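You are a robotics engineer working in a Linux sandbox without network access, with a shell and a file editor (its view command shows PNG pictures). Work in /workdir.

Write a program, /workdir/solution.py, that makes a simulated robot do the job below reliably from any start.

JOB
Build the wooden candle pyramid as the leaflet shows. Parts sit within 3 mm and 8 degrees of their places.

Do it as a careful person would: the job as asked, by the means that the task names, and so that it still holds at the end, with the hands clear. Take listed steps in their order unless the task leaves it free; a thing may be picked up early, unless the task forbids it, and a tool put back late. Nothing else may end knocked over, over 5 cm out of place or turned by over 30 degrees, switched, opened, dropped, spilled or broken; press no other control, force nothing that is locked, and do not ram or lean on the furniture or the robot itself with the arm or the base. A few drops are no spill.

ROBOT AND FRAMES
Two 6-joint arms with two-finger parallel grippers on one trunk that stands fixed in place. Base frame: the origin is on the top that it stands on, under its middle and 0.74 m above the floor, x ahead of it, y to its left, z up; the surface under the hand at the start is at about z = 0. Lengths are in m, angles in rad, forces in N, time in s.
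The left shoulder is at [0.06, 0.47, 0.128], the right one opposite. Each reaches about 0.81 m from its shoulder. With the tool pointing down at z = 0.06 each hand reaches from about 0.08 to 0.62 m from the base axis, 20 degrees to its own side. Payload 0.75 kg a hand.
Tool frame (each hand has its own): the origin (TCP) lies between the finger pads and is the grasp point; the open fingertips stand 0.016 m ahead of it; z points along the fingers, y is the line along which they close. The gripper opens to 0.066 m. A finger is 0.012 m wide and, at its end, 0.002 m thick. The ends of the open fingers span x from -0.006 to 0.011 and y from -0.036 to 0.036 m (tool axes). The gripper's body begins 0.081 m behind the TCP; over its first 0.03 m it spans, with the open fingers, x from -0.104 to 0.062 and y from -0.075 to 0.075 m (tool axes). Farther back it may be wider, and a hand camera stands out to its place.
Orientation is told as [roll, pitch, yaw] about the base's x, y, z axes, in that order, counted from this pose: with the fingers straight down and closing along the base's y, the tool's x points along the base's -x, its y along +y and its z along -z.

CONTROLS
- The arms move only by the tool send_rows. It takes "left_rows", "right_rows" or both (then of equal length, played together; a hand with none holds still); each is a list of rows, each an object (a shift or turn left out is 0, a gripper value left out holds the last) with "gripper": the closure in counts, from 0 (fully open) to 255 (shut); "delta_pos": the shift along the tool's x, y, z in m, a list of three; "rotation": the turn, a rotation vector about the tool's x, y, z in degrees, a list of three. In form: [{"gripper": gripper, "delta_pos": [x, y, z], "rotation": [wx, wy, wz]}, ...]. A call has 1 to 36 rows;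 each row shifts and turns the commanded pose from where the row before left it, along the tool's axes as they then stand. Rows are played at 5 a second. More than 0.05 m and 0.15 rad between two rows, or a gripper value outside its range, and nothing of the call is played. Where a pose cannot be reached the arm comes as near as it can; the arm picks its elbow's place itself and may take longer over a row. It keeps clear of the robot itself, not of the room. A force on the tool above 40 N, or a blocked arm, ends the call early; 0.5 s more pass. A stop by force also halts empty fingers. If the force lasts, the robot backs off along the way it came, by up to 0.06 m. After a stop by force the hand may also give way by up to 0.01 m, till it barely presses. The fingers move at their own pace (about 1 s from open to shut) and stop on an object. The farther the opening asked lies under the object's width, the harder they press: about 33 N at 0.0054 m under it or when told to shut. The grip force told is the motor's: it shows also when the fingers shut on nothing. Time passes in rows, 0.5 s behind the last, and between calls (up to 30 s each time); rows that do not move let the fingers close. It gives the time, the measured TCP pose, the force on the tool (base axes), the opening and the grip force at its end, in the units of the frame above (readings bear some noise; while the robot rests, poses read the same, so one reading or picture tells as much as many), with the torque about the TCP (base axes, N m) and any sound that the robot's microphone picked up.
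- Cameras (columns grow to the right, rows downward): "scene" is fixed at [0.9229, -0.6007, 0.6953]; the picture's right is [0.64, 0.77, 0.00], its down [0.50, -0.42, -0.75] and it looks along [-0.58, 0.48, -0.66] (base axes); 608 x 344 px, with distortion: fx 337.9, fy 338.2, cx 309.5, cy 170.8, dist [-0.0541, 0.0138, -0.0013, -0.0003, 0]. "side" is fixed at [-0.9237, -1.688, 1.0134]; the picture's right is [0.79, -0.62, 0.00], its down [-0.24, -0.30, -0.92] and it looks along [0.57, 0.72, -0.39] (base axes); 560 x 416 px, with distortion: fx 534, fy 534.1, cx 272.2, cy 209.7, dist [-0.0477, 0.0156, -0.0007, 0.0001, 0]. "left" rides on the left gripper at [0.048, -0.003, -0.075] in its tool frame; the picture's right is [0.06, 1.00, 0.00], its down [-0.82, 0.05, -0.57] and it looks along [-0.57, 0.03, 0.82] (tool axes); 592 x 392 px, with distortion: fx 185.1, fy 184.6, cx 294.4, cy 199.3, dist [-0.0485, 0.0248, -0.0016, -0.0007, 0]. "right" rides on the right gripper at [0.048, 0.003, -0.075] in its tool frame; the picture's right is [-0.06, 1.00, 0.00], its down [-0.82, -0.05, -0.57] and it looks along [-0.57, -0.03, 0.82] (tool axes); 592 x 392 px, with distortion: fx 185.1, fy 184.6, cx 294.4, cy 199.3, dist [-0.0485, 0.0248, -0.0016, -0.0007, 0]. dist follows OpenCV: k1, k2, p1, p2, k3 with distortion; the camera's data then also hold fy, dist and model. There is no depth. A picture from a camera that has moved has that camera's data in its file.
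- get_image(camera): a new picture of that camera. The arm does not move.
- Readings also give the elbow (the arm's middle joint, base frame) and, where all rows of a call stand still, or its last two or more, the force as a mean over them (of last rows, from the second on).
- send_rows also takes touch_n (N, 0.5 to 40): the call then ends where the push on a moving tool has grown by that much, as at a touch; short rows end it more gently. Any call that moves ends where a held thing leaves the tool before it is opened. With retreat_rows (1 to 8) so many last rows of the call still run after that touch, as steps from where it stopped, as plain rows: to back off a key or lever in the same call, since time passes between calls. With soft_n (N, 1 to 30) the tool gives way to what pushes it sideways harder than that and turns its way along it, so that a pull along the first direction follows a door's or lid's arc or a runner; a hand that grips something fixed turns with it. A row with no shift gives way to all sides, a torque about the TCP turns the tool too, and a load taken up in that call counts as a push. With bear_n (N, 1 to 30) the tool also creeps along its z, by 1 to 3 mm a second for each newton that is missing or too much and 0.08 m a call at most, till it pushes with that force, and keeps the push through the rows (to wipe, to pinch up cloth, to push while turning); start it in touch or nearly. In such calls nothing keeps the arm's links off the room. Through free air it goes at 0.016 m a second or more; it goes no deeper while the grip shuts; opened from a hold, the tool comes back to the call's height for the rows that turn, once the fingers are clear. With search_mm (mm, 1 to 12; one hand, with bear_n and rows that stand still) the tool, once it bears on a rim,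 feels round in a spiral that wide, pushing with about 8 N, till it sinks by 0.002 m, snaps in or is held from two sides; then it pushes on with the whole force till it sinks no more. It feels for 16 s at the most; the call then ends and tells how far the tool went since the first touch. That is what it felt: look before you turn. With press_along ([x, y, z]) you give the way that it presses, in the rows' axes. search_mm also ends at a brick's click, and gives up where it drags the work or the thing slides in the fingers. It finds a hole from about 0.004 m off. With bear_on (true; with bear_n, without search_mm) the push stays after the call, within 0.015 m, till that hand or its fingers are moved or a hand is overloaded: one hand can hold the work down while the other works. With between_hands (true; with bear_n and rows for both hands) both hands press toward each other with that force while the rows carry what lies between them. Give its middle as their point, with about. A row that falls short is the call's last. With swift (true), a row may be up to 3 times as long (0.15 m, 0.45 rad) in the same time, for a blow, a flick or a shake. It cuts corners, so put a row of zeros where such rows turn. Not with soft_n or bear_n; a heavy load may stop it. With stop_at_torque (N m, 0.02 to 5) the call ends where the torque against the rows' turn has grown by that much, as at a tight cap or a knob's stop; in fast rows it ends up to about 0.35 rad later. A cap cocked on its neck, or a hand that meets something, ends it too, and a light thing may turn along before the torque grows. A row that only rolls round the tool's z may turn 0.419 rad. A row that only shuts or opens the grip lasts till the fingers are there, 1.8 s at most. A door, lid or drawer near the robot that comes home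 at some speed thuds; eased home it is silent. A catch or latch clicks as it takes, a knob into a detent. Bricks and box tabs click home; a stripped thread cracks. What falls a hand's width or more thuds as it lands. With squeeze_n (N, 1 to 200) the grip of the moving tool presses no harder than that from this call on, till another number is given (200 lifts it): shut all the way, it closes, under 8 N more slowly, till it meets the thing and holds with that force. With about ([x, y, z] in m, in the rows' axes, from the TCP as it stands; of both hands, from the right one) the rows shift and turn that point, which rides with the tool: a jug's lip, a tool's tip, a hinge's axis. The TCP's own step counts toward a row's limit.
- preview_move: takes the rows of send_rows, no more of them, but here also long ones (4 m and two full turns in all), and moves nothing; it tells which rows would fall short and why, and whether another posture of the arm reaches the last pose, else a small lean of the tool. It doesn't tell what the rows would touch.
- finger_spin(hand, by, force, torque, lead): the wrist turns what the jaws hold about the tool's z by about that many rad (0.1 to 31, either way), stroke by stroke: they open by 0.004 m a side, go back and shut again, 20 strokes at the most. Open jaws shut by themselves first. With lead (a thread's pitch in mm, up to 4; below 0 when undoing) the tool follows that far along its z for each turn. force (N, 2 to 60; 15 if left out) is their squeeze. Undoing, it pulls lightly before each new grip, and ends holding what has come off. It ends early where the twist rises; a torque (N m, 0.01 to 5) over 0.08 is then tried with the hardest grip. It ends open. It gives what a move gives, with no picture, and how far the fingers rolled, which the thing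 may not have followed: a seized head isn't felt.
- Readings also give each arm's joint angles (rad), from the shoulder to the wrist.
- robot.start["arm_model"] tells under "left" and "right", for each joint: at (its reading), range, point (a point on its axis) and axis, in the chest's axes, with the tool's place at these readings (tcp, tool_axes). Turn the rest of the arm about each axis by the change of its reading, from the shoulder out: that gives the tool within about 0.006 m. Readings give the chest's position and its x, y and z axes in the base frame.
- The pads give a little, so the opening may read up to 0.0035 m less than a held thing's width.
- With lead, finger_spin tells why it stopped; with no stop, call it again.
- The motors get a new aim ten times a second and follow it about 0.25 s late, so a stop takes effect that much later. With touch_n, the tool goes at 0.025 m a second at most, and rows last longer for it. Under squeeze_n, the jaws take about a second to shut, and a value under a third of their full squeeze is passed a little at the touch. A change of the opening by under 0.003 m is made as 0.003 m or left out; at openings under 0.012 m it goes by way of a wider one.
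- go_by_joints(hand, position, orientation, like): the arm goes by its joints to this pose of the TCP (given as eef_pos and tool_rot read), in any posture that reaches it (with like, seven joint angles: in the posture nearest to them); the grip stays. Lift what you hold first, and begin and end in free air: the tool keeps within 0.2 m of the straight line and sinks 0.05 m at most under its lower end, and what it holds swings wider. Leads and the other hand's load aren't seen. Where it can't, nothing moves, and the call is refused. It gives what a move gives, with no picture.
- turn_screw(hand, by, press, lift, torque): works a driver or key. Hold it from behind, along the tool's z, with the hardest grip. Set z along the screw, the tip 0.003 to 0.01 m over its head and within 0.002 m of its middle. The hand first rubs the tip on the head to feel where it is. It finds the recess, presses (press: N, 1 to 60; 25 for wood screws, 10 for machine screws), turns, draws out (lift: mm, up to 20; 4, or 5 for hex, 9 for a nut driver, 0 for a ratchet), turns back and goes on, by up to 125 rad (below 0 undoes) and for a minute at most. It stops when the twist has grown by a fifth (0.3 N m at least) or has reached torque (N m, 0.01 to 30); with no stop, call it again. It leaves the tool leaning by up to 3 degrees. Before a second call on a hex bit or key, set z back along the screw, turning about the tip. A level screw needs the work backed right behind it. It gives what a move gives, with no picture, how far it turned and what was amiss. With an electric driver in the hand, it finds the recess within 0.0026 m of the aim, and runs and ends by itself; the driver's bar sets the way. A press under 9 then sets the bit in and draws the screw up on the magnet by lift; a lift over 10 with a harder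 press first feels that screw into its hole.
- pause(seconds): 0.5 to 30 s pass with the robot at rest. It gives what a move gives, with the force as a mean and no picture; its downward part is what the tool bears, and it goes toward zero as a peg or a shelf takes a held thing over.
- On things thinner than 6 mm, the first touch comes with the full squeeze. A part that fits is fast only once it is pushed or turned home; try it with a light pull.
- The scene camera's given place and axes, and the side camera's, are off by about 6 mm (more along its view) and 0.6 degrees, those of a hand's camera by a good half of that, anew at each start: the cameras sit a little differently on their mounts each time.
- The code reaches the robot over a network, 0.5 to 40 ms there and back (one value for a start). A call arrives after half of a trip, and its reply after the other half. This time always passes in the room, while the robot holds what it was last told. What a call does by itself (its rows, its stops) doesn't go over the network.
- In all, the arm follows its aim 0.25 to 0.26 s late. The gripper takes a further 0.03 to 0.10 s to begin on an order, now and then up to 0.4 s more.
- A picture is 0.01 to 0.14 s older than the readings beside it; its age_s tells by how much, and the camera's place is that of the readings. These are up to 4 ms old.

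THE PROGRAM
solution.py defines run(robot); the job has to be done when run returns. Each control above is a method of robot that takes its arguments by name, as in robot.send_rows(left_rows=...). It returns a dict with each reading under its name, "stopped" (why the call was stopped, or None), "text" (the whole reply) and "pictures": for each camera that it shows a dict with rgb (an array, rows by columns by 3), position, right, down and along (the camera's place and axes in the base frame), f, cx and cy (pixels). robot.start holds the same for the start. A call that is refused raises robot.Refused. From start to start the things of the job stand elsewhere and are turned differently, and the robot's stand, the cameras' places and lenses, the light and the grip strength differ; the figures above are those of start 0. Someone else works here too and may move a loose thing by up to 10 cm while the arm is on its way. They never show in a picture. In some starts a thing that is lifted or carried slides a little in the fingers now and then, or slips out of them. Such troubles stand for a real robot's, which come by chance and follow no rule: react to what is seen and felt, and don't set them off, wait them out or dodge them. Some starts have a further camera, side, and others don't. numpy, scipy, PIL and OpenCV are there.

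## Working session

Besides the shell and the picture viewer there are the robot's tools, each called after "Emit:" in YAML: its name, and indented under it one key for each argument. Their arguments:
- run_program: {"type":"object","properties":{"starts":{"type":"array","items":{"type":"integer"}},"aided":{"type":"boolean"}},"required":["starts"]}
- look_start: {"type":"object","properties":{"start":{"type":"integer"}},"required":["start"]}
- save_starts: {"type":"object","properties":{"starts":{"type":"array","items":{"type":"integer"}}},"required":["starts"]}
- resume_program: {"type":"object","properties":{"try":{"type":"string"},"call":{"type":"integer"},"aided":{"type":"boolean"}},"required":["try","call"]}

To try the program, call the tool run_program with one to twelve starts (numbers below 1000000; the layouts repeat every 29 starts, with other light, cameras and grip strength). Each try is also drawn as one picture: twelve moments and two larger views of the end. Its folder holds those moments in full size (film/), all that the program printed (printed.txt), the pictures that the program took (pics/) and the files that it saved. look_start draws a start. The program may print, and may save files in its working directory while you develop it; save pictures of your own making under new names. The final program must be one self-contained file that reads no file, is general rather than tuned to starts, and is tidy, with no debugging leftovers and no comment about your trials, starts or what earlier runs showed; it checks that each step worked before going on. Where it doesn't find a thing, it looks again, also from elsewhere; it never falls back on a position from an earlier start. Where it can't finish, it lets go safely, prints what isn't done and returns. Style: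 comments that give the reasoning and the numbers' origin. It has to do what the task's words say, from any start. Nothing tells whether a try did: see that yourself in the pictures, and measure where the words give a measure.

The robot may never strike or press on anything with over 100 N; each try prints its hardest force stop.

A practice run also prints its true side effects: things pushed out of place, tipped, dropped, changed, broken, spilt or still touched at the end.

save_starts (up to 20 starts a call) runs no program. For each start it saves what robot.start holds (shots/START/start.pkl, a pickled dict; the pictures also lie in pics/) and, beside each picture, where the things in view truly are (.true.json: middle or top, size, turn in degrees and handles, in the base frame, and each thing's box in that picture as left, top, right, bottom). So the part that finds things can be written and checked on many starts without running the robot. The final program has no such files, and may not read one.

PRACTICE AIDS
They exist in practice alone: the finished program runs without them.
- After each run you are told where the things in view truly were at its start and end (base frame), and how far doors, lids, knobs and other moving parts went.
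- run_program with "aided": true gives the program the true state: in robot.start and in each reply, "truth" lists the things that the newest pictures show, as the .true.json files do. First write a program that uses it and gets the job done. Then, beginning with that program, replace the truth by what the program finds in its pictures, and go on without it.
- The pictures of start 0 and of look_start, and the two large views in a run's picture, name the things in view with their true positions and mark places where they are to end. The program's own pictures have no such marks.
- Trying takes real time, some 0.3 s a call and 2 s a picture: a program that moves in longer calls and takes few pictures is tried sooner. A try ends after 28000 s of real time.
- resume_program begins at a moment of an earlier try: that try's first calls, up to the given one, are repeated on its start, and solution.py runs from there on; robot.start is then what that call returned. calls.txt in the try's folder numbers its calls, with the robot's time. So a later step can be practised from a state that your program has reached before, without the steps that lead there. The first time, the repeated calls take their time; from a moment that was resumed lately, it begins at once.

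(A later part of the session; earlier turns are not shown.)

View /workdir/v/a.png

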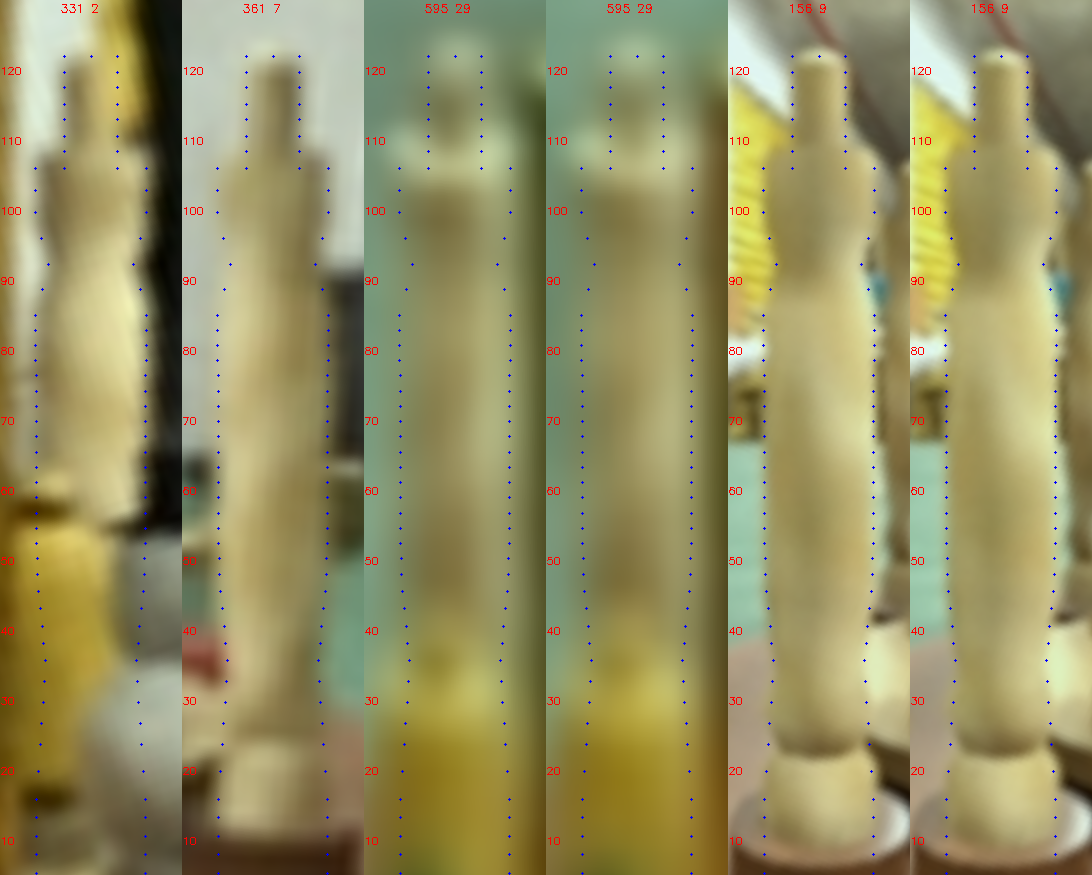

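```bash
cd /workdir; wc -l src/*.py; ps aux | grep -v grep | grep -E "mem.txt|python" | head; cat src/00_head.py src/10_shape.py src/12_parts.py
```

```text
    87 src/00_head.py
   171 src/10_shape.py
    92 src/12_parts.py
   273 src/20_vision.py
   188 src/30_arm.py
   166 src/40_space.py
    78 src/45_calibrate.py
   222 src/46_find.py
   167 src/48_survey.py
   209 src/50_grasp.py
   162 src/55_take.py
   142 src/60_put.py
   211 src/70_job.py
  2168 total
"""Builds the wooden candle pyramid with two soft arms and their hand cameras."""
import functools
import os

for _pool in ("OPENBLAS_NUM_THREADS", "OMP_NUM_THREADS"):
    os.environ.setdefault(_pool, "1")  # the matrices here are small; threads only cost time

import cv2
import numpy as np
from scipy.spatial import ConvexHull, cKDTree
from scipy.spatial.transform import Rotation

cv2.setNumThreads(1)
MM = 1e-3
DEG = np.pi / 180
UP = np.array([0.0, 0.0, 1.0])


class Trouble(Exception):
    """A step did not work out; the message says which."""


class Lost(Trouble):
    """A thing has been moved or has slipped from the fingers."""

    def __init__(self, body):
        super().__init__(f"the {body.kind} is not where it was")
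        self.body = body


# ---------------------------------------------------------------------------- poses (4 x 4)

def pose(p=(0, 0, 0), R=np.eye(3)):
    p, R = np.asarray(p, float), np.asarray(R, float)
    T = np.zeros(np.broadcast_shapes(p.shape[:-1], R.shape[:-2]) + (4, 4))
    T[..., :3, :3], T[..., :3, 3], T[..., 3, 3] = R, p, 1
    return T


def shift(x=0.0, y=0.0, z=0.0):
    return pose(np.stack(np.broadcast_arrays(x, y, z), -1))


def turn(axis, angle):
    """Turn about the x, y or z axis (0, 1, 2); the angle may be an array."""
    T = pose(np.zeros(np.shape(angle) + (3,)))
    i, j = (axis + 1) % 3, (axis + 2) % 3
    T[..., i, i] = T[..., j, j] = np.cos(angle)
    T[..., j, i] = np.sin(angle)
    T[..., i, j] = -T[..., j, i]
    return T


def inv(T):
    R = np.swapaxes(T[..., :3, :3], -1, -2)
    return pose(-(R @ T[..., :3, 3:])[..., 0], R)


def apply(T, P):
    return P @ np.swapaxes(T[..., :3, :3], -1, -2) + (T[:3, 3] if T.ndim == 2 else T[..., None, :3, 3])


def unit(v):
    return v / np.maximum(np.linalg.norm(v, axis=-1, keepdims=True), 1e-12)


def motion(d):
    """The pose for six numbers: a shift and a rotation vector."""
    d = np.asarray(d, float)
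    return pose(d[..., :3], Rotation.from_rotvec(d[..., 3:]).as_matrix())


def change(A, B):
    """The six numbers that lead from pose A to pose B, in A's axes."""
    D = inv(A) @ B
    return np.concatenate([D[..., :3, 3], Rotation.from_matrix(D[..., :3, :3]).as_rotvec()], -1)


def heading(T):
    return np.arctan2(T[1, 0], T[0, 0])


def lean(T):
    """Angle between a pose's z axis and the vertical."""
    return np.arccos(np.clip(T[..., 2, 2], -1, 1))


# ---------------------------------------------------------------------------- solids

class Shape:
    """A solid given in mm: lathes (centre, profile of (radius, height) from bottom to top), convex hulls
    (their corners) and marks (outlines of holes in level faces). It knows its edges, what it hides from an
    eye, and how far points are from it."""

    STEP = 2.5   # mm between edge points
    CELL = 0.5   # mm, grid of the lathes' distance tables
    PAD = 30.0   # mm by which these tables reach beyond the lathe

    def __init__(self, lathes=(), hulls=(), marks=()):
        self.rows, self.cones, self.flanks = [], [], []
        self.tables, self.planes, self.pieces = [], [], []  # pieces: points all over each convex piece
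        for centre, profile in lathes:
            self.add_lathe(centre, np.array(profile, float))
        first = len(self.rows)
        for corners in hulls:
            self.add_hull(np.array(corners, float))
        for k, line in enumerate(self.rows[first:], first):  # an edge is none where another piece covers one of its faces
            at, step = line[:, :3], 0.4 * (line[:, 6:9] - line[:, 9:12])
            self.rows[k] = line[(self.distance((at + step) * MM) > 0) & (self.distance((at - step) * MM) > 0)]
        for outline in marks:
            for a, b in zip(np.array(outline, float), np.roll(outline, 1, 0)):
                self.add_line(a, b, UP, UP, mark=True)
        rows = np.vstack(self.rows)
        self.points, self.tangents, self.normal1, self.normal2 = rows[:, :3] * MM, rows[:, 3:6], rows[:, 6:9], rows[:, 9:12]
        self.crease = ((self.normal1 * self.normal2).sum(1) < 0.72) | (rows[:, 12] > 0)  # over 44 degrees shows
        self.cones = np.reshape(self.cones, (-1, 6)) * MM
        self.flanks = np.reshape(self.flanks, (-1, 7)) * [MM, MM, MM, MM, 1, 1, 1]
        self.middle = (self.points.min(0) + self.points.max(0)) / 2
        self.radius = np.linalg.norm(self.points - self.middle, axis=1).max() + 2 * MM
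        self.surface = np.vstack([self.points, *self.pieces])
        self.corners = np.array(np.meshgrid(*zip(self.surface.min(0), self.surface.max(0)))).reshape(3, -1).T
        self.skin = thinned(self.surface, 5 * MM)

    def add_line(self, a, b, normal1, normal2, mark=False):
        n = max(1, round(np.linalg.norm(b - a) / self.STEP))
        along = (np.arange(n)[:, None] + 0.5) / n
        self.rows.append(np.c_[a + along * (b - a), np.tile(np.r_[unit(b - a), normal1, normal2, mark], (n, 1))])

    def add_lathe(self, centre, profile):
        sides = np.diff(profile, axis=0)
        normals = np.vstack([[0, 1], unit(sides[:, ::-1] * [1, -1]), [0, 1]])
        for i, (r, z) in enumerate(profile):
            if r > 0.3:
                n = int(np.clip(2 * np.pi * r / self.STEP, 16, 110))
                angle = (np.arange(n) + 0.5 * (i % 2)) * 2 * np.pi / n
                c, s, one = np.cos(angle), np.sin(angle), np.ones(n)
                faces = [np.c_[m[0] * c, m[0] * s, m[1] * one] for m in normals[i:i + 2]]
                self.rows.append(np.c_[centre[0] + r * c, centre[1] + r * s, z * one, -s, c, 0 * c, faces[0], faces[1], 0 * c])
        for start, side, normal in zip(profile, sides, normals[1:]):
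            self.cones.append([*centre, *start, *(start + side)])
            n = max(1, round(np.linalg.norm(side) / self.STEP)) if normal[0] > 0.05 else 0
            rings = np.linspace(start, start + side, 2 + int(np.linalg.norm(side) / 3))
            self.pieces.append(np.vstack([level(centre + circle(r, 3 + int(2 * r)), z) for r, z in rings]) * MM)
            self.flanks += [[*centre, *(start + (k + 0.5) / n * side), *normal, way] for k in range(n) for way in (-1, 1)]
        low = profile[:, 1].min() - self.PAD
        cells = np.round((np.vstack([[0, profile[0, 1]], profile, [0, profile[-1, 1]]]) - [0, low]) / self.CELL).astype(np.int32)
        free = np.ones(cells.max(0)[::-1] + int(self.PAD / self.CELL), np.uint8)
        cv2.fillPoly(free, [cells], 0)
        self.tables.append((np.r_[centre, low] * MM, cv2.distanceTransform(free, cv2.DIST_L2, 5) * self.CELL * MM))

    def add_hull(self, corners):
        hull = ConvexHull(corners)
        n = 1 + min(30, int(np.ptp(corners, axis=0).max() / 3))
        shares = np.array([(i, j, n - i - j) for i in range(n + 1) for j in range(n + 1 - i)]) / n
        self.pieces.append(thinned(np.vstack([corners, *(shares @ corners[hull.simplices])]) * MM, 2 * MM))
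        planes = np.array([p for i, p in enumerate(hull.equations) if not np.isclose(hull.equations[:i], p, atol=2e-3).all(1).any()])
        self.planes.append(planes * [1, 1, 1, MM])
        on = np.abs(corners @ planes[:, :3].T + planes[:, 3]) < 0.02
        for i in range(len(corners)):
            for j in range(i):
                shared = planes[on[i] & on[j], :3]
                if len(shared) > 1:
                    self.add_line(corners[i], corners[j], shared[0], shared[1])

    def edges(self, eye):
        """Edge points that face the eye: places, directions, outward normals, and which are outlines."""
        sight = eye - self.points
        front1, front2 = (sight * self.normal1).sum(1) > 0, (sight * self.normal2).sum(1) > 0
        outline = front1 != front2
        shown = outline | (self.crease & front1)
        x, y, r, z, nr, nz, way = self.flanks.T  # a lathe's flank shows where the sight line grazes it
        graze = (nr * r - nz * (eye[2] - z)) / (nr * np.hypot(eye[0] - x, eye[1] - y) + 1e-12)
        angle = np.arctan2(eye[1] - y, eye[0] - x) + way * np.arccos(np.clip(graze, -1, 1))
        c, s, keep = np.cos(angle), np.sin(angle), np.abs(graze) < 1
        return (np.vstack([self.points[shown], np.c_[x + r * c, y + r * s, z][keep]]),
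                np.vstack([self.tangents[shown], np.c_[-nz * c, -nz * s, nr][keep]]),
                np.vstack([unit(self.normal1 + self.normal2)[shown], np.c_[nr * c, nr * s, nz][keep]]),
                np.r_[outline[shown], np.ones(keep.sum(), bool)])

    def hides(self, eye, points):
        """Which points lie behind the solid (by over 0.8 mm, so that its own edges still show)."""
        hidden = np.zeros(len(points), bool)
        far = np.linalg.norm(points - eye, axis=1)
        rays, middle = (points - eye) / far[:, None], self.middle - eye
        along = rays @ middle
        near = (middle @ middle - along ** 2 < self.radius ** 2) & (along - self.radius < far)
        if not near.any():
            return hidden
        rays, far = rays[near], far[near, None] - 0.8 * MM
        hit = np.zeros(len(rays), bool)
        dx, dy, dz = rays.T[:, :, None]
        with np.errstate(all="ignore"):
            level = self.cones[:, 3] == self.cones[:, 5]
            x, y, r0, z0, r1, z1 = self.cones[level].T
            t = (z0 - eye[2]) / dz
            r = np.hypot(eye[0] - x + t * dx, eye[1] - y + t * dy)
            hit |= ((t > 0) & (t < far) & ((r - r0) * (r - r1) < 0)).any(1)
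            x, y, r0, z0, r1, z1 = self.cones[~level].T
            ox, oy, slope = eye[0] - x, eye[1] - y, (r1 - r0) / (z1 - z0)
            r = r0 + slope * (eye[2] - z0)
            a, b = dx * dx + dy * dy - (slope * dz) ** 2, ox * dx + oy * dy - r * slope * dz
            root = np.sqrt(b * b - a * (ox * ox + oy * oy - r * r))
            for t in ((-b - root) / a, (-b + root) / a):
                z = eye[2] + t * dz
                hit |= ((t > 0) & (t < far) & ((z - z0) * (z - z1) < 0)).any(1)
            for planes in self.planes:
                rate = rays @ planes[:, :3].T
                t = -(planes[:, :3] @ eye + planes[:, 3] + 0.02 * MM) / rate
                enter, leave = np.where(rate < 0, t, 0).max(1), np.where(rate >= 0, t, 9).min(1)
                hit |= (enter < leave) & (enter < far[:, 0])
        hidden[near] = hit
        return hidden

    def distance(self, points):
        """Distance from the solid: zero or less inside, and never more than the true one."""
        best = np.full(len(points), np.inf)
        for origin, table in self.tables:
            p = (points - origin) / (self.CELL * MM)
            cell = np.stack([p[:, 2], np.hypot(p[:, 0], p[:, 1])])
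            inside = np.clip(np.round(cell), 0, np.array(table.shape)[:, None] - 1).astype(int)
            beyond = np.hypot(*(cell - inside)) * self.CELL * MM
            best = np.minimum(best, np.hypot(table[inside[0], inside[1]], beyond))
        for planes in self.planes:
            best = np.minimum(best, (points @ planes[:, :3].T + planes[:, 3]).max(1))
        return best


def thinned(points, spacing):
    """The first point in each cell of a grid."""
    return points[np.unique(np.floor(points / spacing), axis=0, return_index=True)[1]]


def circle(radius, count, first=0.0):
    angles = first + np.arange(count) * 2 * np.pi / count
    return np.c_[radius * np.cos(angles), radius * np.sin(angles)]


def prism(outline, z0, z1):
    return np.array([(x, y, z) for z in (z0, z1) for x, y in outline], float)


def rectangle(x0, x1, y0, y1):
    return [(x0, y0), (x1, y0), (x1, y1), (x0, y1)]


def level(outline, z):
    return np.array([(x, y, z) for x, y in outline], float)


def tube(outer, inner, bottom, top):
    return [(outer, bottom), (outer, top), (inner, top), (inner, bottom + 0.1), (0, bottom + 0.1)]


def solid(*profile):
    """A lathe about the origin, closed at both ends."""
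    return (0, 0), [(0, profile[0][1]), *profile, (0, profile[-1][1])]


# Sizes in mm, measured by fitting these solids to close pictures. Each part stands on z = 0.
SOCKETS, CUPS, RINGS = circle(68, 3), circle(83, 3, np.pi / 3), circle(30, 3)
BLADE = [(23.9, -7), (73.8, -19.9), (84.7, -12), (84.7, 12), (73.8, 19.9), (23.9, 7)]
PITCH = shift(z=8.1) @ turn(0, 28.5 * DEG)  # the blade's plane in its vane
RAY = np.array([(x, y, z) for y in (-3.3, 3.3) for x, z in ((0, 0), (4.4, 6.07), (0, 16.8), (-4.4, 6.07))])
SHAPES = {
    "base": Shape([solid((101, 0), (103, 5), (103, 12.3), (100, 18.1)), ((0, 0), [(2.5, 18.1), (2.5, 25.6), (0, 25.6)])]
                  + [(c, tube(12.9, 8.05, 18.1, 31)) for c in SOCKETS]
                  + [(c, [(16, 18.1), (16, 19)] + tube(10.15, 7.05, 19, 30)) for c in CUPS]),
    "turntable": Shape([solid((46, 10), (46, 16.2)), solid((4.05, 16.2), (4.05, 150)), solid((12, 0), (12, 10))]
                       + [(c, tube(12.4, 9.1, 16.2, 22)) for c in RINGS]),
    "tree": Shape([solid((8.2, 0), (8.2, 9), (11.7, 9.6), (11.9, 18.1), (9.6, 22.9), (10.05, 30.2), (8.2, 32.8), (0.6, 52))]),
    "snowman": Shape([solid((8.5, 0), (8.5, 8.2), (7.2, 10), (11.6, 16.1), (11.6, 24.4), (7.1, 30.6), (8.5, 34.2),
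                            (8.8, 43.6), (8.9, 44.1), (5.3, 44.1), (5.3, 52))]),
    "bell": Shape([solid((8, 0), (8, 8), (11.7, 9.9), (12.1, 12.5), (9.5, 19.3), (9.4, 33.6), (7.1, 39.3), (2.9, 41.7),
                         (4, 45.6), (2, 48))]),
    "pillar": Shape([solid((7.7, 0), (7.8, 15.8), (7.2, 23.7), (6.5, 35.6), (7.7, 48), (7.9, 85), (6.1, 92.2), (7.95, 99.7),
                           (7.95, 106), (3.8, 106), (3.8, 122))]),
    "candle": Shape([solid((6.7, 0), (6.7, 63.2), (3.5, 68), (1.5, 70))]),
    "yoke": Shape([solid((21, 0), (21, 14))],
                  [apply(turn(2, k * 120 * DEG), prism(rectangle(10, 81.1, -10.9, 10.9), 0, 11.5)) for k in range(3)],
                  [level(circle(4.9, 16), 14)] + [level(c + circle(4.75, 16), 11.5) for c in SOCKETS]),
    "hub": Shape([solid((9, 0), (9, 16), (31, 16), (31, 38)), ((0, 0), tube(8, 4.1, 38, 48))], (),
                 [apply(turn(2, k * 60 * DEG), level(rectangle(15.9, 26.15, -2.6, 2.6), 38)) for k in range(6)]),
    # A vane's origin lies on its peg's axis, in the underside of its bar; x leads out along the blade.
    "vane": Shape(hulls=[np.vstack([prism(rectangle(-5, 5, -2.4, 2.4), -16, 0), level(rectangle(-3.7, 3.7, -1.3, 1.3), -18)]),
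                         prism(rectangle(-5, 33.7, -3.85, 3.85), 0, 14), apply(PITCH, prism(BLADE, -1.3, 1.3))]),
    "star": Shape([solid((3.7, 0), (3.7, 23))], [apply(shift(z=30.4) @ turn(1, k * 72 * DEG), RAY) for k in range(5)]),
    "holder": Shape([solid((22, 0), (22, 4.3)), ((0, 0), tube(9.7, 4.3, 4.3, 13.2))]),
    "rail": Shape((), [prism(rectangle(-12, 36, -141, 141), 8, 26), prism(rectangle(-14, 36, -141, 141), 0, 8)],
                  [level(rectangle(-5.5, 5.5, y - 3.3, y + 3.3), 26) for y in range(-125, 126, 50)]),
    "leaflet": Shape(hulls=[[(x, y, z) for y in (-210, 210) for x, z in ((0, 0), (3, 0), (144, 265.5), (147, 265.5))],
                            prism(rectangle(3, 200, -210, 210), 0, 3)]),
    "rack": Shape([((x, y), tube(12.75, 8.7, 8, 17.8)) for x in (-30, 30) for y in (-60, 0, 60)],
                  [prism(rectangle(-51.7, 51.7, -84.7, 84.7), 0, 8)]),
}
COLOURS = dict(base="brown", hub="brown", turntable="pale", vane="birch", pillar="pale", rack="wood", rail="wood", holder="wood",
               yoke="red", candle="red", bell="yellow", star="yellow", tree="green", snowman="grey", leaflet="white", tips="black")
# Directions in a part that can point up when it has fallen (faces of its convex hull under its centre of mass).
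FALLEN = dict(vane=[(0, 0.22, -0.97), (0, 0.71, -0.71), (-0.19, -0.68, 0.71)], tree=[(0.97, 0, -0.25)], snowman=[(1, 0, -0.1)],
              bell=[(1, 0, -0.12)], pillar=[(1, 0, 0)], candle=[(1, 0, 0)], star=[(0, 1, 0)], yoke=[(0, 0, -1)],
              hub=[(0.6, 0, 0.8), (1, 0, 0), (0.4, 0, -0.9)], turntable=[(0.28, 0, 0.96), (0.95, 0, -0.3)])

# The hand, in the fingers' frame. A finger's y counts from the plane of its pad: TIP is the outline that
# its own camera sees, FINGER holds all of it.
TIP = np.array([(8.2, 0, 17.5), (-1.25, 0, 17.5), (18.4, 6, -31.6), (-26.2, 6.8, -56), (18.4, 21, -31.6), (-26.2, 29, -56)])
FINGER = np.array([(8.6, -0.4, 18), (-1.7, -0.4, 18), (8.6, 2.6, 18), (-1.7, 2.6, 18), (19, 5.5, -31), (-27, 6, -56),
                   (19, 22, -31), (-27, 30, -56), (23, 5, -83), (-21, 5, -83), (23, 43, -83), (-21, 43, -83), (22, 42, -46), (-21, 42, -46)])
SHAPES["tips"] = Shape(hulls=[(TIP + [0, 33, 0]) * [1, s, 1] for s in (-1, 1)])
FINGERS = [(s, Shape(hulls=[FINGER * [1, s, 1]])) for s in (-1, 1)]
PALM = Shape([solid((42, -235), (42, -111))],
             [prism(rectangle(-35, 35, -75, 75), -111, -81), prism(rectangle(-104, 0, -24, 24), -135, -81),
              prism(rectangle(0, 62, -20, 20), -110, -78)])
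LINK = Shape([solid((40, -30), (40, 330))])  # an upper arm or a forearm, along z
FOOT = Shape([solid((105, 0), (105, 15), (80, 20), (80, 160))], [prism(rectangle(-215, 0, -60, 60), 0, 60)])
MAST = Shape([solid((50, 0), (50, 60), (30, 80), (30, 600))])
FIXTURES = [(FOOT, shift(0.06, 0.47)), (FOOT, shift(0.06, -0.47)), (MAST, shift(-0.04) @ turn(1, -0.15))]
# The robot refuses to take a hand this near to its feet and its mast; preview_move shows the outlines.
KEEP_OUT = {FOOT: Shape([solid((105, 0), (105, 15), (85, 20), (85, 290))], [prism(rectangle(-215, 94, -94, 94), 0, 125)]),
            MAST: Shape([solid((86, 0), (86, 80), (68, 110), (68, 600))])}
BARRIERS = [(KEEP_OUT[shape], T) for shape, T in FIXTURES]


class Body:
    """A thing with its own pose: on the table, on a parent that it moves with, or in the fingers of a holder."""

    def __init__(self, kind, own, parent=None):
        self.kind, self.shape = kind, SHAPES[kind]
        self.own, self.parent, self.holder = own, parent, None
        self.seated = False
        self.excused = False  # it was missed at a glance and yet found in place: glances don't show it well

    @property
    def place(self):
        return self.holder.hand() @ self.own if self.holder else self.parent.place @ self.own if self.parent else self.own

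    @property
    def chain(self):
        """The body and all that carry it."""
        return [self] + (self.parent.chain if self.parent else [])

    def attach(self, parent=None, holder=None):
        """Change what carries the body; it stays where it is."""
        place = self.place
        if self.holder:
            self.holder.held = None
        if holder:
            holder.held = self
        self.own, self.parent, self.holder = np.eye(4), parent, holder
        self.own = inv(self.place) @ place
```

```bash
cd /workdir; cat src/20_vision.py src/30_arm.py
```

```text
# ---------------------------------------------------------------------------- seeing

TABLE_COLOUR = np.array([110.0, 150.0, 122.0])  # pictures are balanced so that the green top has this colour
RANDOM = np.random.default_rng(0)


def cross_matrix(p):
    return np.cross(np.eye(3), p)


def spread(frame, mm, degrees):
    """Turns standard normal numbers into small motions of a body: with these deviations along and about the
    axes of `frame`, which is given in the body's axes."""
    R, p = frame[:3, :3], frame[:3, 3]
    sizes = np.r_[np.broadcast_to(mm, 3) * MM, np.broadcast_to(degrees, 3) * DEG]
    return np.block([[R, cross_matrix(p) @ R], [np.zeros((3, 3)), R]]) * sizes


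def upright_spread(T, mm, degrees, about=(0, 0, 0)):
    """The same with the base frame's axes, for a body at T, turning about a point of the body."""
    return spread(pose(about, T[:3, :3].T), mm, degrees)


class View:
    """What a hand's camera sees at the joints q, from the pose C, and what stands in its way. Without a
    picture it serves to judge a viewpoint."""

    def __init__(self, arm, q, bodies, picture=None):
        self.arm, self.q, self.bodies, self.mate = arm, q, bodies, None
        data = arm.robot.start["pictures"][arm.side] if picture is None else picture
        self.f, self.c = np.array([data["f"], data["fy"]]), np.array([data["cx"], data["cy"]])
        self.lens, self.size = np.array(data["dist"], float), np.array(np.shape(data["rgb"])[1::-1])
        if picture is not None:
            self.rgb = np.array(picture["rgb"], np.uint8)
            some = self.rgb[:220:4, ::4].reshape(-1, 3).astype(float)  # the fingers fill the rest
            green = some[(some[:, 1] > 1.06 * some[:, 0]) & (some[:, 1] > some[:, 2]) & (some[:, 1] > 45)]
            if len(green) > 600:
                arm.gain = TABLE_COLOUR / np.median(green, 0)
            self.gain = arm.gain.astype(np.float32)
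        self.C = self.expected = arm.camera(q)
        # A calibrated arm's error at the work, 0.12 m before the camera.
        self.spread = spread(shift(z=0.12), 0.6, 0.2)
        other = arm.other
        self.other_hand = other.hand()
        self.near_screens = [(shape, inv(arm.eye) @ shift(y=s * arm.gap / 2)) for s, shape in FINGERS]
        self.far_screens = [(shape, shift(y=s * other.gap / 2)) for s, shape in FINGERS] + [(PALM, np.eye(4))]

    @property
    @functools.lru_cache(6)
    def image(self):
        return self.rgb * self.gain

    @property
    def hand(self):
        return self.C @ inv(self.arm.eye)

    def seen(self, body):
        """The body's pose in the camera's frame."""
        if body.holder is self.arm:
            return inv(self.arm.eye) @ body.own
        if body.holder:
            return inv(self.C) @ (self.mate.hand if self.mate else self.other_hand) @ body.own
        return inv(self.C) @ body.place

    def project(self, P):
        x, y = (P[..., i] / np.maximum(P[..., 2], 1e-4) for i in (0, 1))
        k1, k2, p1, p2, _ = self.lens
        r2 = np.minimum(x * x + y * y, 4)
        radial = 1 + r2 * (k1 + r2 * k2)
        return np.stack([x * radial + 2 * p1 * x * y + p2 * (r2 + 2 * x * x),
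                         y * radial + p1 * (r2 + 2 * y * y) + 2 * p2 * x * y], -1) * self.f + self.c

    def covers(self, P, uv):
        """Within the picture, less its far corners, where the lens model no longer holds."""
        return (P[:, 2] > 0.02) & (np.hypot(P[:, 0], P[:, 1]) < 1.35 * P[:, 2]) & ((uv > 4) & (uv < self.size - 5)).all(1)

    def unhidden(self, P, bodies):
        other = inv(self.C) @ (self.mate.hand if self.mate else self.other_hand)
        screens = [(b.shape, self.seen(b)) for b in bodies] + [(shape, other @ T) for shape, T in self.far_screens]
        free = np.ones(len(P), bool)
        for shape, T in self.near_screens + screens:
            T = inv(T)
            free[free] = ~shape.hides(T[:3, 3], apply(T, P[free]))
        return free

    def edges(self, bodies, screens=None):
        """For each body the edge points that should show: body point, pixel, normal in the picture (outward
        on outlines), whether it is an outline, and a weight."""
        parts = []
        for k, body in enumerate(bodies):
            T = self.seen(body)
            points, tangents, outward, outline = body.shape.edges(inv(T)[:3, 3])
            parts.append(np.c_[points, apply(T, points), tangents @ T[:3, :3].T, outward @ T[:3, :3].T, outline, np.full(len(points), k)])
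        rows = np.vstack(parts)
        rows = rows[self.covers(rows[:, 3:6], self.project(rows[:, 3:6]))]
        screens = self.bodies if screens is None else screens
        rows = rows[self.unhidden(rows[:, 3:6], list(bodies) + [b for b in screens if b not in bodies])]
        P = rows[:, 3:6]
        uv = self.project(P)
        along = self.project(P + Shape.STEP * MM * rows[:, 6:9]) - uv
        normal = unit(along[:, ::-1] * [-1, 1])
        normal *= np.where(((self.project(P + 1e-4 * rows[:, 9:12]) - uv) * normal).sum(1) < 0, -1, 1)[:, None]
        weight = np.minimum(np.linalg.norm(along, axis=1) / 3, 1)  # points closer than 3 px tell the same
        i, j = cKDTree(uv).query_pairs(3.6, output_type="ndarray").T
        across = np.abs(((uv[j] - uv[i]) * normal[i]).sum(1))
        blurred = (across > 0.7) & (across < 2.6) & (np.abs((normal[i] * normal[j]).sum(1)) > 0.8)
        weight[np.union1d(i[blurred], j[blurred])] *= 0.2  # edges this close run together in the picture
        return [(rows[m, :3], uv[m], normal[m], rows[m, 12] > 0, weight[m]) for m in rows[:, 13] == np.arange(len(bodies))[:, None]]

    def sample(self, image, uv, how=cv2.INTER_LINEAR):
        uv = uv.astype(np.float32)
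        return cv2.remap(image, uv[..., 0], uv[..., 1], how, borderMode=cv2.BORDER_REPLICATE)

    def steps(self, uv, normal, reach):
        """The four strongest colour steps across each edge point: their offsets (px) and strengths."""
        offsets = np.arange(-reach - 1.5, reach + 1.51, 0.5)
        line = uv[:, None] + offsets[:, None] * normal[:, None]
        profile = sum(self.sample(self.image, line + k * normal[:, None, ::-1] * [-1, 1], cv2.INTER_CUBIC) for k in (-1, 0, 1)) / 3
        slope = np.sqrt(((profile[:, 2:] - profile[:, :-2]) ** 2).mean(2))
        a, b, c = slope[:, :-2], slope[:, 1:-1], slope[:, 2:]
        strength = np.where((b > a) & (b >= c), b, 0)
        at = offsets[2:-2] + 0.25 * (a - c) / np.minimum(a - 2 * b + c, -1e-6)
        order = np.argsort(-strength, axis=1)[:, :4]
        return np.take_along_axis(at, order, 1), np.take_along_axis(strength, order, 1)

    @functools.lru_cache(5)
    def directions(self):
        """Per pixel: the edges' doubled direction, which averages out in clutter."""
        smooth = cv2.GaussianBlur(self.image, (0, 0), 0.9)
        gx, gy = cv2.Sobel(smooth, -1, 1, 0) / 8, cv2.Sobel(smooth, -1, 0, 1) / 8
        xx, xy, yy = (gx * gx).sum(2), (gx * gy).sum(2), (gy * gy).sum(2)
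        return np.dstack([xx - yy, 2 * xy]) / (xx + yy + 120)[..., None]

    @functools.lru_cache(15)
    def field(self, colour, blur):
        """The edges' directions and the likeness to a colour, blurred."""
        edges = cv2.GaussianBlur(self.directions(), (0, 0), blur) * np.float32(np.hypot(1, blur / 1.5))
        return np.dstack([edges, cv2.GaussianBlur(self.likeness(colour), (0, 0), blur)])

    @functools.lru_cache(5)
    def likeness(self, colour):
        return likeness(colour, cv2.GaussianBlur(self.image, (0, 0), 0.7))

    def open_to(self, bodies, hands=True):
        """Per pixel: 1 where neither a hand nor one of these bodies stands in the picture."""
        mask = np.ones(self.size[::-1], np.uint8)
        other = inv(self.C) @ self.other_hand
        screens = self.near_screens + [(shape, other @ T) for shape, T in self.far_screens]
        screens += [(shape, inv(self.C) @ T) for shape, T in FIXTURES]
        for shape, T in screens * hands + [(b.shape, self.seen(b)) for b in bodies]:
            for piece in shape.pieces:
                P = apply(T, piece)
                P = P[(P[:, 2] > 0.005) & (np.hypot(P[:, 0], P[:, 1]) < 2.5 * P[:, 2])]
                if len(P) > 2:
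                    cv2.fillConvexPoly(mask, cv2.convexHull(np.round(self.project(P)).astype(np.int32)), 0)
        return cv2.erode(mask, np.ones((3, 3)))


def above(x, limit, width):
    return np.clip(0.5 + 0.5 * (x - limit) / width, 0, 1)


def likeness(colour, image):
    """How well each pixel suits a colour, 0 to 1. The limits lie between the clusters of the parts' pixels,
    in log ratios of the channels, which shadows hardly change."""
    r, g, b = np.log(np.moveaxis(image, -1, 0) + 12)
    warm, yellow, light = r - g, g - b, (r + g + b) / 3
    wood = above(warm, -0.17, 0.05) * above(-warm, -0.42, 0.08) * above(-yellow, -0.75, 0.1) * above(light, 4.15, 0.2)
    return {"black": lambda: above(-g, -4.2, 0.25),
            "table": lambda: above(-warm, 0.17, 0.05) * above(yellow, 0.08, 0.04),
            "green": lambda: above(yellow - warm, 0.72, 0.12) * above(-warm, 0.3, 0.1),
            "red": lambda: above(warm - 0.5 * yellow, 0.24, 0.1),
            "yellow": lambda: above(yellow - warm, 0.54, 0.1) * above(warm, -0.14, 0.06) * above(yellow, 0.5, 0.1),
            "white": lambda: wood * above(-yellow, -0.25, 0.05) * above(-warm, -0.04, 0.05) * above(light, 4.6, 0.2),
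            "grey": lambda: above(warm, -0.14, 0.05) * above(-warm, -0.06, 0.05) * above(-yellow, -0.28, 0.06),
            "pale": lambda: wood * above(yellow - 2 * warm, 0.2, 0.09) * above(yellow, 0.15, 0.05),
            "birch": lambda: wood * above(-warm, -0.13, 0.13),
            "brown": lambda: wood * above(2 * warm - yellow, -0.14, 0.09),
            "wood": lambda: wood * above(yellow + warm, 0.14, 0.06)}[colour]()


def search(views, body, motions, starts=None, count=700):
    """Random search for a body about its pose, or about each of several, with normal numbers put through
    `motions`. It narrows in from a blurred picture to a sharp one and returns the best score."""
    results = []
    for start in [body.own] if starts is None else starts:
        body.own = start
        sights, size = [], 1.0
        for view in views:
            (points, uv, normal, outline, weight), = view.edges([body])
            if len(points) > 5:
                some = RANDOM.choice(len(points), min(len(points), 110), replace=False, p=weight / weight.sum())
                T = view.seen(body)
                sights.append((view, T, points[some], normal[some], outline[some], weight.sum() ** 0.5))
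                moved = view.project(apply(T @ motion(RANDOM.normal(size=(20, 6)) @ motions.T), points[some]))
                size = max(size, np.median(np.abs(moved - uv[some])) * 1.5)
        best, scale, top = np.zeros((1, 6)), 1.0, -1.0
        while sights and scale * size > 0.45:
            blur = 5.0 if scale * size > 12 else 2.5 if scale * size > 4 else 1.0
            n = count if scale == 1 else count // 3
            tries = np.vstack([best, best[RANDOM.integers(len(best), size=n)] + scale * RANDOM.normal(size=(n, 6))])
            moves, score = motion(tries @ motions.T), -0.004 * (tries ** 2).sum(1)
            for view, T, points, normal, outline, share in sights:
                uv, field = view.project(apply(T @ moves, points)), view.field(COLOURS[body.kind], blur)
                value = view.sample(field, uv)
                value = (value[..., 0] * (normal[:, 0] ** 2 - normal[:, 1] ** 2) + value[..., 1] * 2 * normal[:, 0] * normal[:, 1]).mean(1)
                if outline.any():
                    across = normal[outline] * (1 + blur)
                    inner, outer = (view.sample(field, uv[:, outline] + s * across)[..., 2].mean(1) for s in (-1, 1))
                    value += 0.6 * inner - 0.3 * outer
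                score += value * share / sum(s[-1] for s in sights)
            order = np.argsort(-score)
            best, top, scale = tries[order[:6]], score[order[0]], scale * 0.4
        results.append((top, start @ motion(motions @ best[0])))
    results.sort(key=lambda r: -r[0])
    body.own = results[0][1]
    return results


def fit(views, free, stages=((5, 2.0), (3, 1.2), (3, 0.9))):
    """Fit bodies and cameras to the edges in the pictures.

    free maps each body to its spread about its present pose, or to (pose, spread). Each stage gives how far
    edges are sought and their scale in px. Returns for each body the share of its edges that were found and
    their number; view.firmness tells how well each camera is pinned down."""
    bodies = list(free)
    priors = [p if isinstance(p, tuple) else (b.own, p) for b, p in free.items()] + [(v.expected, v.spread) for v in views]
    slot = {item: np.arange(6 * k, 6 * k + 6) for k, item in enumerate(bodies + list(views))}
    weights = [np.linalg.inv(S @ S.T) for _, S in priors]
    for reach, scale in stages:
        matches = [(view, body, points, uv, normal, weight, *view.steps(uv, normal, reach))
                   for view in views for body, (points, uv, normal, _, weight) in zip(bodies, view.edges(bodies)) if len(points) > 2]
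        for _ in range(3):
            A, b = np.zeros((6 * len(slot), 6 * len(slot))), np.zeros(6 * len(slot))
            found = {body: np.zeros(2) for body in bodies}
            for view in views:
                view.firmness = np.zeros((6, 6))
            for view, body, points, uv, normal, weight, offsets, strength in matches:
                T = view.seen(body)
                P = apply(T, points)
                miss = offsets - ((view.project(P) - uv) * normal).sum(1)[:, None]
                trust = strength ** 2 / (strength ** 2 + 100) / (1 + (miss / scale) ** 2) ** 2
                pick = np.arange(len(P)), (trust * strength ** 0.3).argmax(1)
                miss, trust = miss[pick], trust[pick] * weight
                found[body] += trust.sum(), weight.sum()
                g = normal * view.f / P[:, 2:]
                g = np.c_[g, -(g * P[:, :2]).sum(1) / P[:, 2]]  # px of miss per m in the camera's frame

                def lever(frame):
                    g_there = g @ frame[:3, :3]
                    return np.c_[g_there, np.cross(apply(inv(frame), P), g_there)]

                columns = {link: lever(view.seen(link)) for link in body.chain if link in slot}
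                if body.holder is not view.arm:
                    columns[view] = -lever(np.eye(4))
                    view.firmness += columns[view].T @ (columns[view] * trust[:, None]) / scale ** 2
                    if body.holder and view.mate in slot:
                        columns[view.mate] = lever(inv(view.C) @ view.mate.C)
                J, at = np.hstack(list(columns.values())), np.concatenate([slot[item] for item in columns])
                A[np.ix_(at, at)] += J.T @ (J * trust[:, None]) / scale ** 2
                b[at] += J.T @ (trust * miss) / scale ** 2
            now = [body.own for body in bodies] + [view.C for view in views]
            for at, T, (T0, _), W in zip(slot.values(), now, priors, weights):
                A[np.ix_(at, at)] += W
                b[at] -= W @ change(T0, T)
            moves = motion(np.linalg.solve(A, b).reshape(-1, 6))
            for body, move in zip(bodies, moves):
                body.own = body.own @ move
            for view, move in zip(views, moves[len(bodies):]):
                view.C = view.C @ move
    return {body: (hit / max(total, 1), total) for body, (hit, total) in found.items()}


# ---------------------------------------------------------------------------- arms

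# Link lengths and joint ranges from robot.start["arm_model"]; the ranges keep a margin, and the
# wrist stays bent one way, so that each pose has a single posture.
UPPER, FORE, HAND = np.array([0.05955, 0.0, 0.3]), 0.3, 0.1997
LOWEST = np.array([-3.0, -1.7, 0.45, -2.6, 0.22, -2.95])
HIGHEST = np.array([3.0, 1.15, 2.95, 2.6, 2.1, 2.95])
WIDEST, EMPTY = 66 * MM, 0.6 * MM  # the fingers wide open, and shut on nothing (a blade reads 1.4 mm)
PAD_GIVE = 4.5 * MM  # the opening reads up to 3.5 mm under a held thing's width; 1 mm more for the width's own error
FINGERS_DOWN = np.diag([-1.0, 1.0, -1.0, 1.0])  # the tool at roll = pitch = yaw = 0
# The hand cameras on their mounts as the task tells them (shift, rotation vector).
MOUNTS = {"left": motion([0.048, -0.0029, -0.0747, -0.4901, -0.4620, 1.4593]),
          "right": motion([0.048, 0.0029, -0.0747, -0.4688, -0.4981, 1.5739])}


class Arm:
    """One arm: its kinematics, what is known of their errors, and its motion.

    Joint vectors q are always in terms of the readings. hand(q) is where the fingers then truly are."""

    def __init__(self, robot, side):
        self.robot, self.side = robot, side
        self.sign = 1.0 if side == "left" else -1.0
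        self.shoulder = np.array([0.06, 0.47 * self.sign, 0.128])
        self.eye = MOUNTS[side]     # the camera in the fingers' frame
        self.local = np.eye(4)      # what the last look showed of the error that remains at this place
        self.other = None
        self.held, self.width = None, 0.0  # the body in its fingers, and how wide it is there
        self.gain = np.ones(3)      # colour balance of its camera
        self.failures = []          # hand poses at which the present step has gone wrong
        self.trim = np.zeros(6)
        self.calibrate(np.zeros(18))
        self.read(robot.start)
        self.aim = self.q

    def frames(self, q):
        """Elbow, wrist and tool poses of the ideal arm."""
        elbow = pose(self.shoulder) @ turn(2, q[..., 0]) @ turn(1, q[..., 1]) @ pose(UPPER) @ turn(1, q[..., 2])
        wrist = elbow @ shift(z=FORE) @ turn(2, q[..., 3]) @ turn(1, q[..., 4])
        return elbow, wrist, wrist @ turn(2, q[..., 5]) @ shift(z=HAND)

    def tool(self, q):
        return self.frames(q)[2]

    def inverse(self, T):
        """Joints of the ideal arm for tool poses; NaN out of reach."""
        w = T[..., :3, 3] - HAND * T[..., :3, 2] - self.shoulder
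        out, upper, rake = np.hypot(w[..., 0], w[..., 1]), np.linalg.norm(UPPER), np.arctan2(UPPER[0], UPPER[2])
        c = (out ** 2 + w[..., 2] ** 2 - upper ** 2 - FORE ** 2) / (2 * upper * FORE)
        bend = np.arccos(np.where(np.abs(c) <= 1, c, np.nan))
        q0 = np.arctan2(w[..., 1], w[..., 0])
        q1 = np.arctan2(out, w[..., 2]) - np.arctan2(FORE * np.sin(bend), upper + FORE * c) - rake
        M = turn(1, -q1 - bend - rake) @ turn(2, -q0) @ T
        return np.stack([q0, q1, bend + rake, np.arctan2(M[..., 1, 2], M[..., 0, 2]),
                         np.arccos(np.clip(M[..., 2, 2], -1, 1)), np.arctan2(M[..., 2, 1], -M[..., 2, 0])], -1)

    def calibrate(self, errors):
        """errors: the joints' zeros, the seat of the arm's foot and the seat of the camera (6 each)."""
        self.errors, self.zeros = errors, errors[:6]
        self.foot = pose(self.shoulder) @ motion(errors[6:12]) @ pose(-self.shoulder)
        self.mount = self.eye @ motion(errors[12:])

    def camera(self, q):
        return self.foot @ self.tool(q + self.zeros) @ self.mount

    def hand(self, q=None):
        return self.local @ self.camera(self.q if q is None else q) @ inv(self.eye)

    def joints(self, H):
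        """Readings at which the fingers are at the poses H; NaN where the arm can't get there."""
        q = self.inverse(inv(self.local @ self.foot) @ H @ (self.eye @ inv(self.mount))) - self.zeros
        return np.where(((q > LOWEST) & (q < HIGHEST)).all(-1, keepdims=True), q, np.nan)

    def read(self, reply):
        R = Rotation.from_euler("xyz", reply[self.side + "_tool_rot"]).as_matrix()
        self.q = self.inverse(pose(reply[self.side + "_eef_pos"], R) @ FINGERS_DOWN)
        self.gap = reply[self.side + "_finger_gap"]
        self.force = np.array(reply[self.side + "_ft_force"])

    def order(self, q, way):
        """What to command so that the joints come to q, moving in the directions `way` (-1 to 1 each).

        Each joint sags under its load and sticks within a band of friction. Both were measured by stepping
        to and fro at many postures: in mrad, with the shoulder's load in N m from the links' weights."""
        elbow, wrist, tool = (np.einsum("...i,...i", T[..., :2, 3] - self.shoulder[:2], turn(2, q[..., 0])[..., :2, 0])
                              for T in self.frames(q))
        load = (7.6 * elbow + 8.5 * wrist + 4.0 * tool)[..., None]
        shoulder = np.eye(6)[1]
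        sag = np.array([0, 1.5, 6.8, 0, 1.5, 0]) + 3.2 * load * shoulder
        band = np.array([2.3, 8.2, 7.2, 2.6, 3.6, 3.0]) + 1.6 * np.abs(load) * shoulder
        return q + (band * way - sag) * 1e-3 + self.trim

    def sync(self):
        """Make the robot's commanded pose a known one, the one that holds the arm where it is."""
        self.trim = np.zeros(6)
        self.aim = self.order(self.q, 0)
        T = self.tool(self.aim) @ FINGERS_DOWN
        try:
            self.read(self.robot.go_by_joints(hand=self.side, position=T[:3, 3].tolist(),
                                              orientation=Rotation.from_matrix(T[:3, :3]).as_euler("xyz").tolist()))
        except self.robot.Refused:
            self.aim = self.q

    def solids(self):
        """The arm as an obstacle: shapes with their poses."""
        elbow, wrist, _ = (self.foot @ T for T in self.frames(self.q + self.zeros))
        upper = elbow @ turn(1, np.arctan2(UPPER[0], UPPER[2]) - self.q[2] - self.zeros[2]) @ shift(z=-FORE)
        H = self.hand()
        return [(LINK, upper), (LINK, elbow), (PALM, H)] + [(shape, H @ shift(y=s * self.gap / 2)) for s, shape in FINGERS]

    def send(self, aims, grip=None, **options):
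        """Play joint aims as rows, and see that the robot played them all and that nothing fell."""
        for first in range(0, len(aims), 36):
            part = aims[first:first + 36]
            T = self.tool(np.vstack([self.aim, part]))
            rows = [{"delta_pos": d[:3].tolist(), "rotation": (d[3:] / DEG).tolist()} for d in change(T[:-1], T[1:])]
            if grip is not None:
                rows[0]["gripper"] = grip
            try:
                reply = self.robot.send_rows(**{self.side + "_rows": rows}, **options)
            except self.robot.Refused as refusal:
                self.sync()
                raise Trouble(f"the {self.side} arm refused: {refusal}")
            self.aim, why = part[-1], reply["stopped"] or ""
            arms = [self, self.other]
            for arm in arms:
                arm.read(reply)
            fallen = [arm.held for arm in arms if arm.held and (arm.gap < EMPTY or "left the tool" in why and arm.side + " hand" in why)]
            if why or "out of reach" in reply["text"] or "would meet" in reply["text"] or fallen:
                for body in fallen:
                    body.attach()
                for arm in arms:
                    arm.sync()
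                raise Lost(fallen[0]) if fallen else Trouble(f"the {self.side} arm was stopped")

    def follow(self, path, **options):
        """Move through these joints, one row each, and come to rest at the last."""
        steps = np.diff(np.vstack([self.q, path]), axis=0)
        way = np.clip((steps + np.vstack([steps[1:], steps[-1:]])) / 0.003, -1, 1)
        aims = self.order(np.asarray(path), way)
        self.send(np.vstack([aims, aims[-1], self.order(path[-1], 0.5 * way[-1])]), **options)

    def swing(self, stops, **options):
        """Go from one joint vector to the next, at up to 0.035 m and 0.12 rad a row, easing into each."""
        path, here = [], self.q
        for q in stops:
            T = self.tool(np.linspace(here, q, 13))
            steps = change(T[:-1], T[1:])
            rows = 12 * max(np.linalg.norm(steps[:, :3], axis=1).max() / 0.035, np.linalg.norm(steps[:, 3:], axis=1).max() / 0.12)
            pace = np.r_[0.5, np.ones(int(rows)), 0.6, 0.3, 0.1]
            path += list(here + np.outer(np.cumsum(pace) / pace.sum(), q - here))
            here = q
        self.trim = np.zeros(6)
        self.follow(path, **options)

    def line(self, A, B, step):
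        """Joints along the straight way from hand pose A to B, at most `step` apart; NaN where it can't be."""
        d = change(A, B)
        n = 1 + int(max(np.linalg.norm(d[:3]), 0.12 * np.linalg.norm(d[3:])) / step)
        return self.joints(A @ motion(np.outer(np.arange(1, n + 1) / n, d)))

    def glide(self, H, step=8 * MM, slack=7 * MM):
        """Go straight to H. In free air the hand ends within 4 mm of it; more than `slack` means that it is held up."""
        path = self.line(self.hand(), H, step)
        if np.isnan(path).any():
            raise Trouble(f"the {self.side} arm can't reach")
        self.follow(path)
        if np.linalg.norm(self.hand()[:3, 3] - H[:3, 3]) > slack:
            self.sync()
            raise Trouble(f"the {self.side} hand is held up")

    def settle(self, H, within=0.5 * MM, step=8 * MM):
        """Glide to H, then take up what friction leaves of the way."""
        self.glide(H, step)
        for _ in range(2):
            if np.linalg.norm(self.hand()[:3, 3] - H[:3, 3]) < within:
                break
            q = self.joints(H)
            self.trim = np.clip(self.trim + 0.4 * (q - self.q), -0.006, 0.006)
            self.follow([q])

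    def grip(self, gap, rows=3, **options):
        """Open or shut the fingers where the arm stands; 0.262 mm a count."""
        self.send(np.tile(self.aim, (rows, 1)), grip=counts(gap), **options)


def counts(gap):
    return int(np.clip(round((WIDEST - gap) / 0.000261), 0, 255)) if gap > 0 else 255
```

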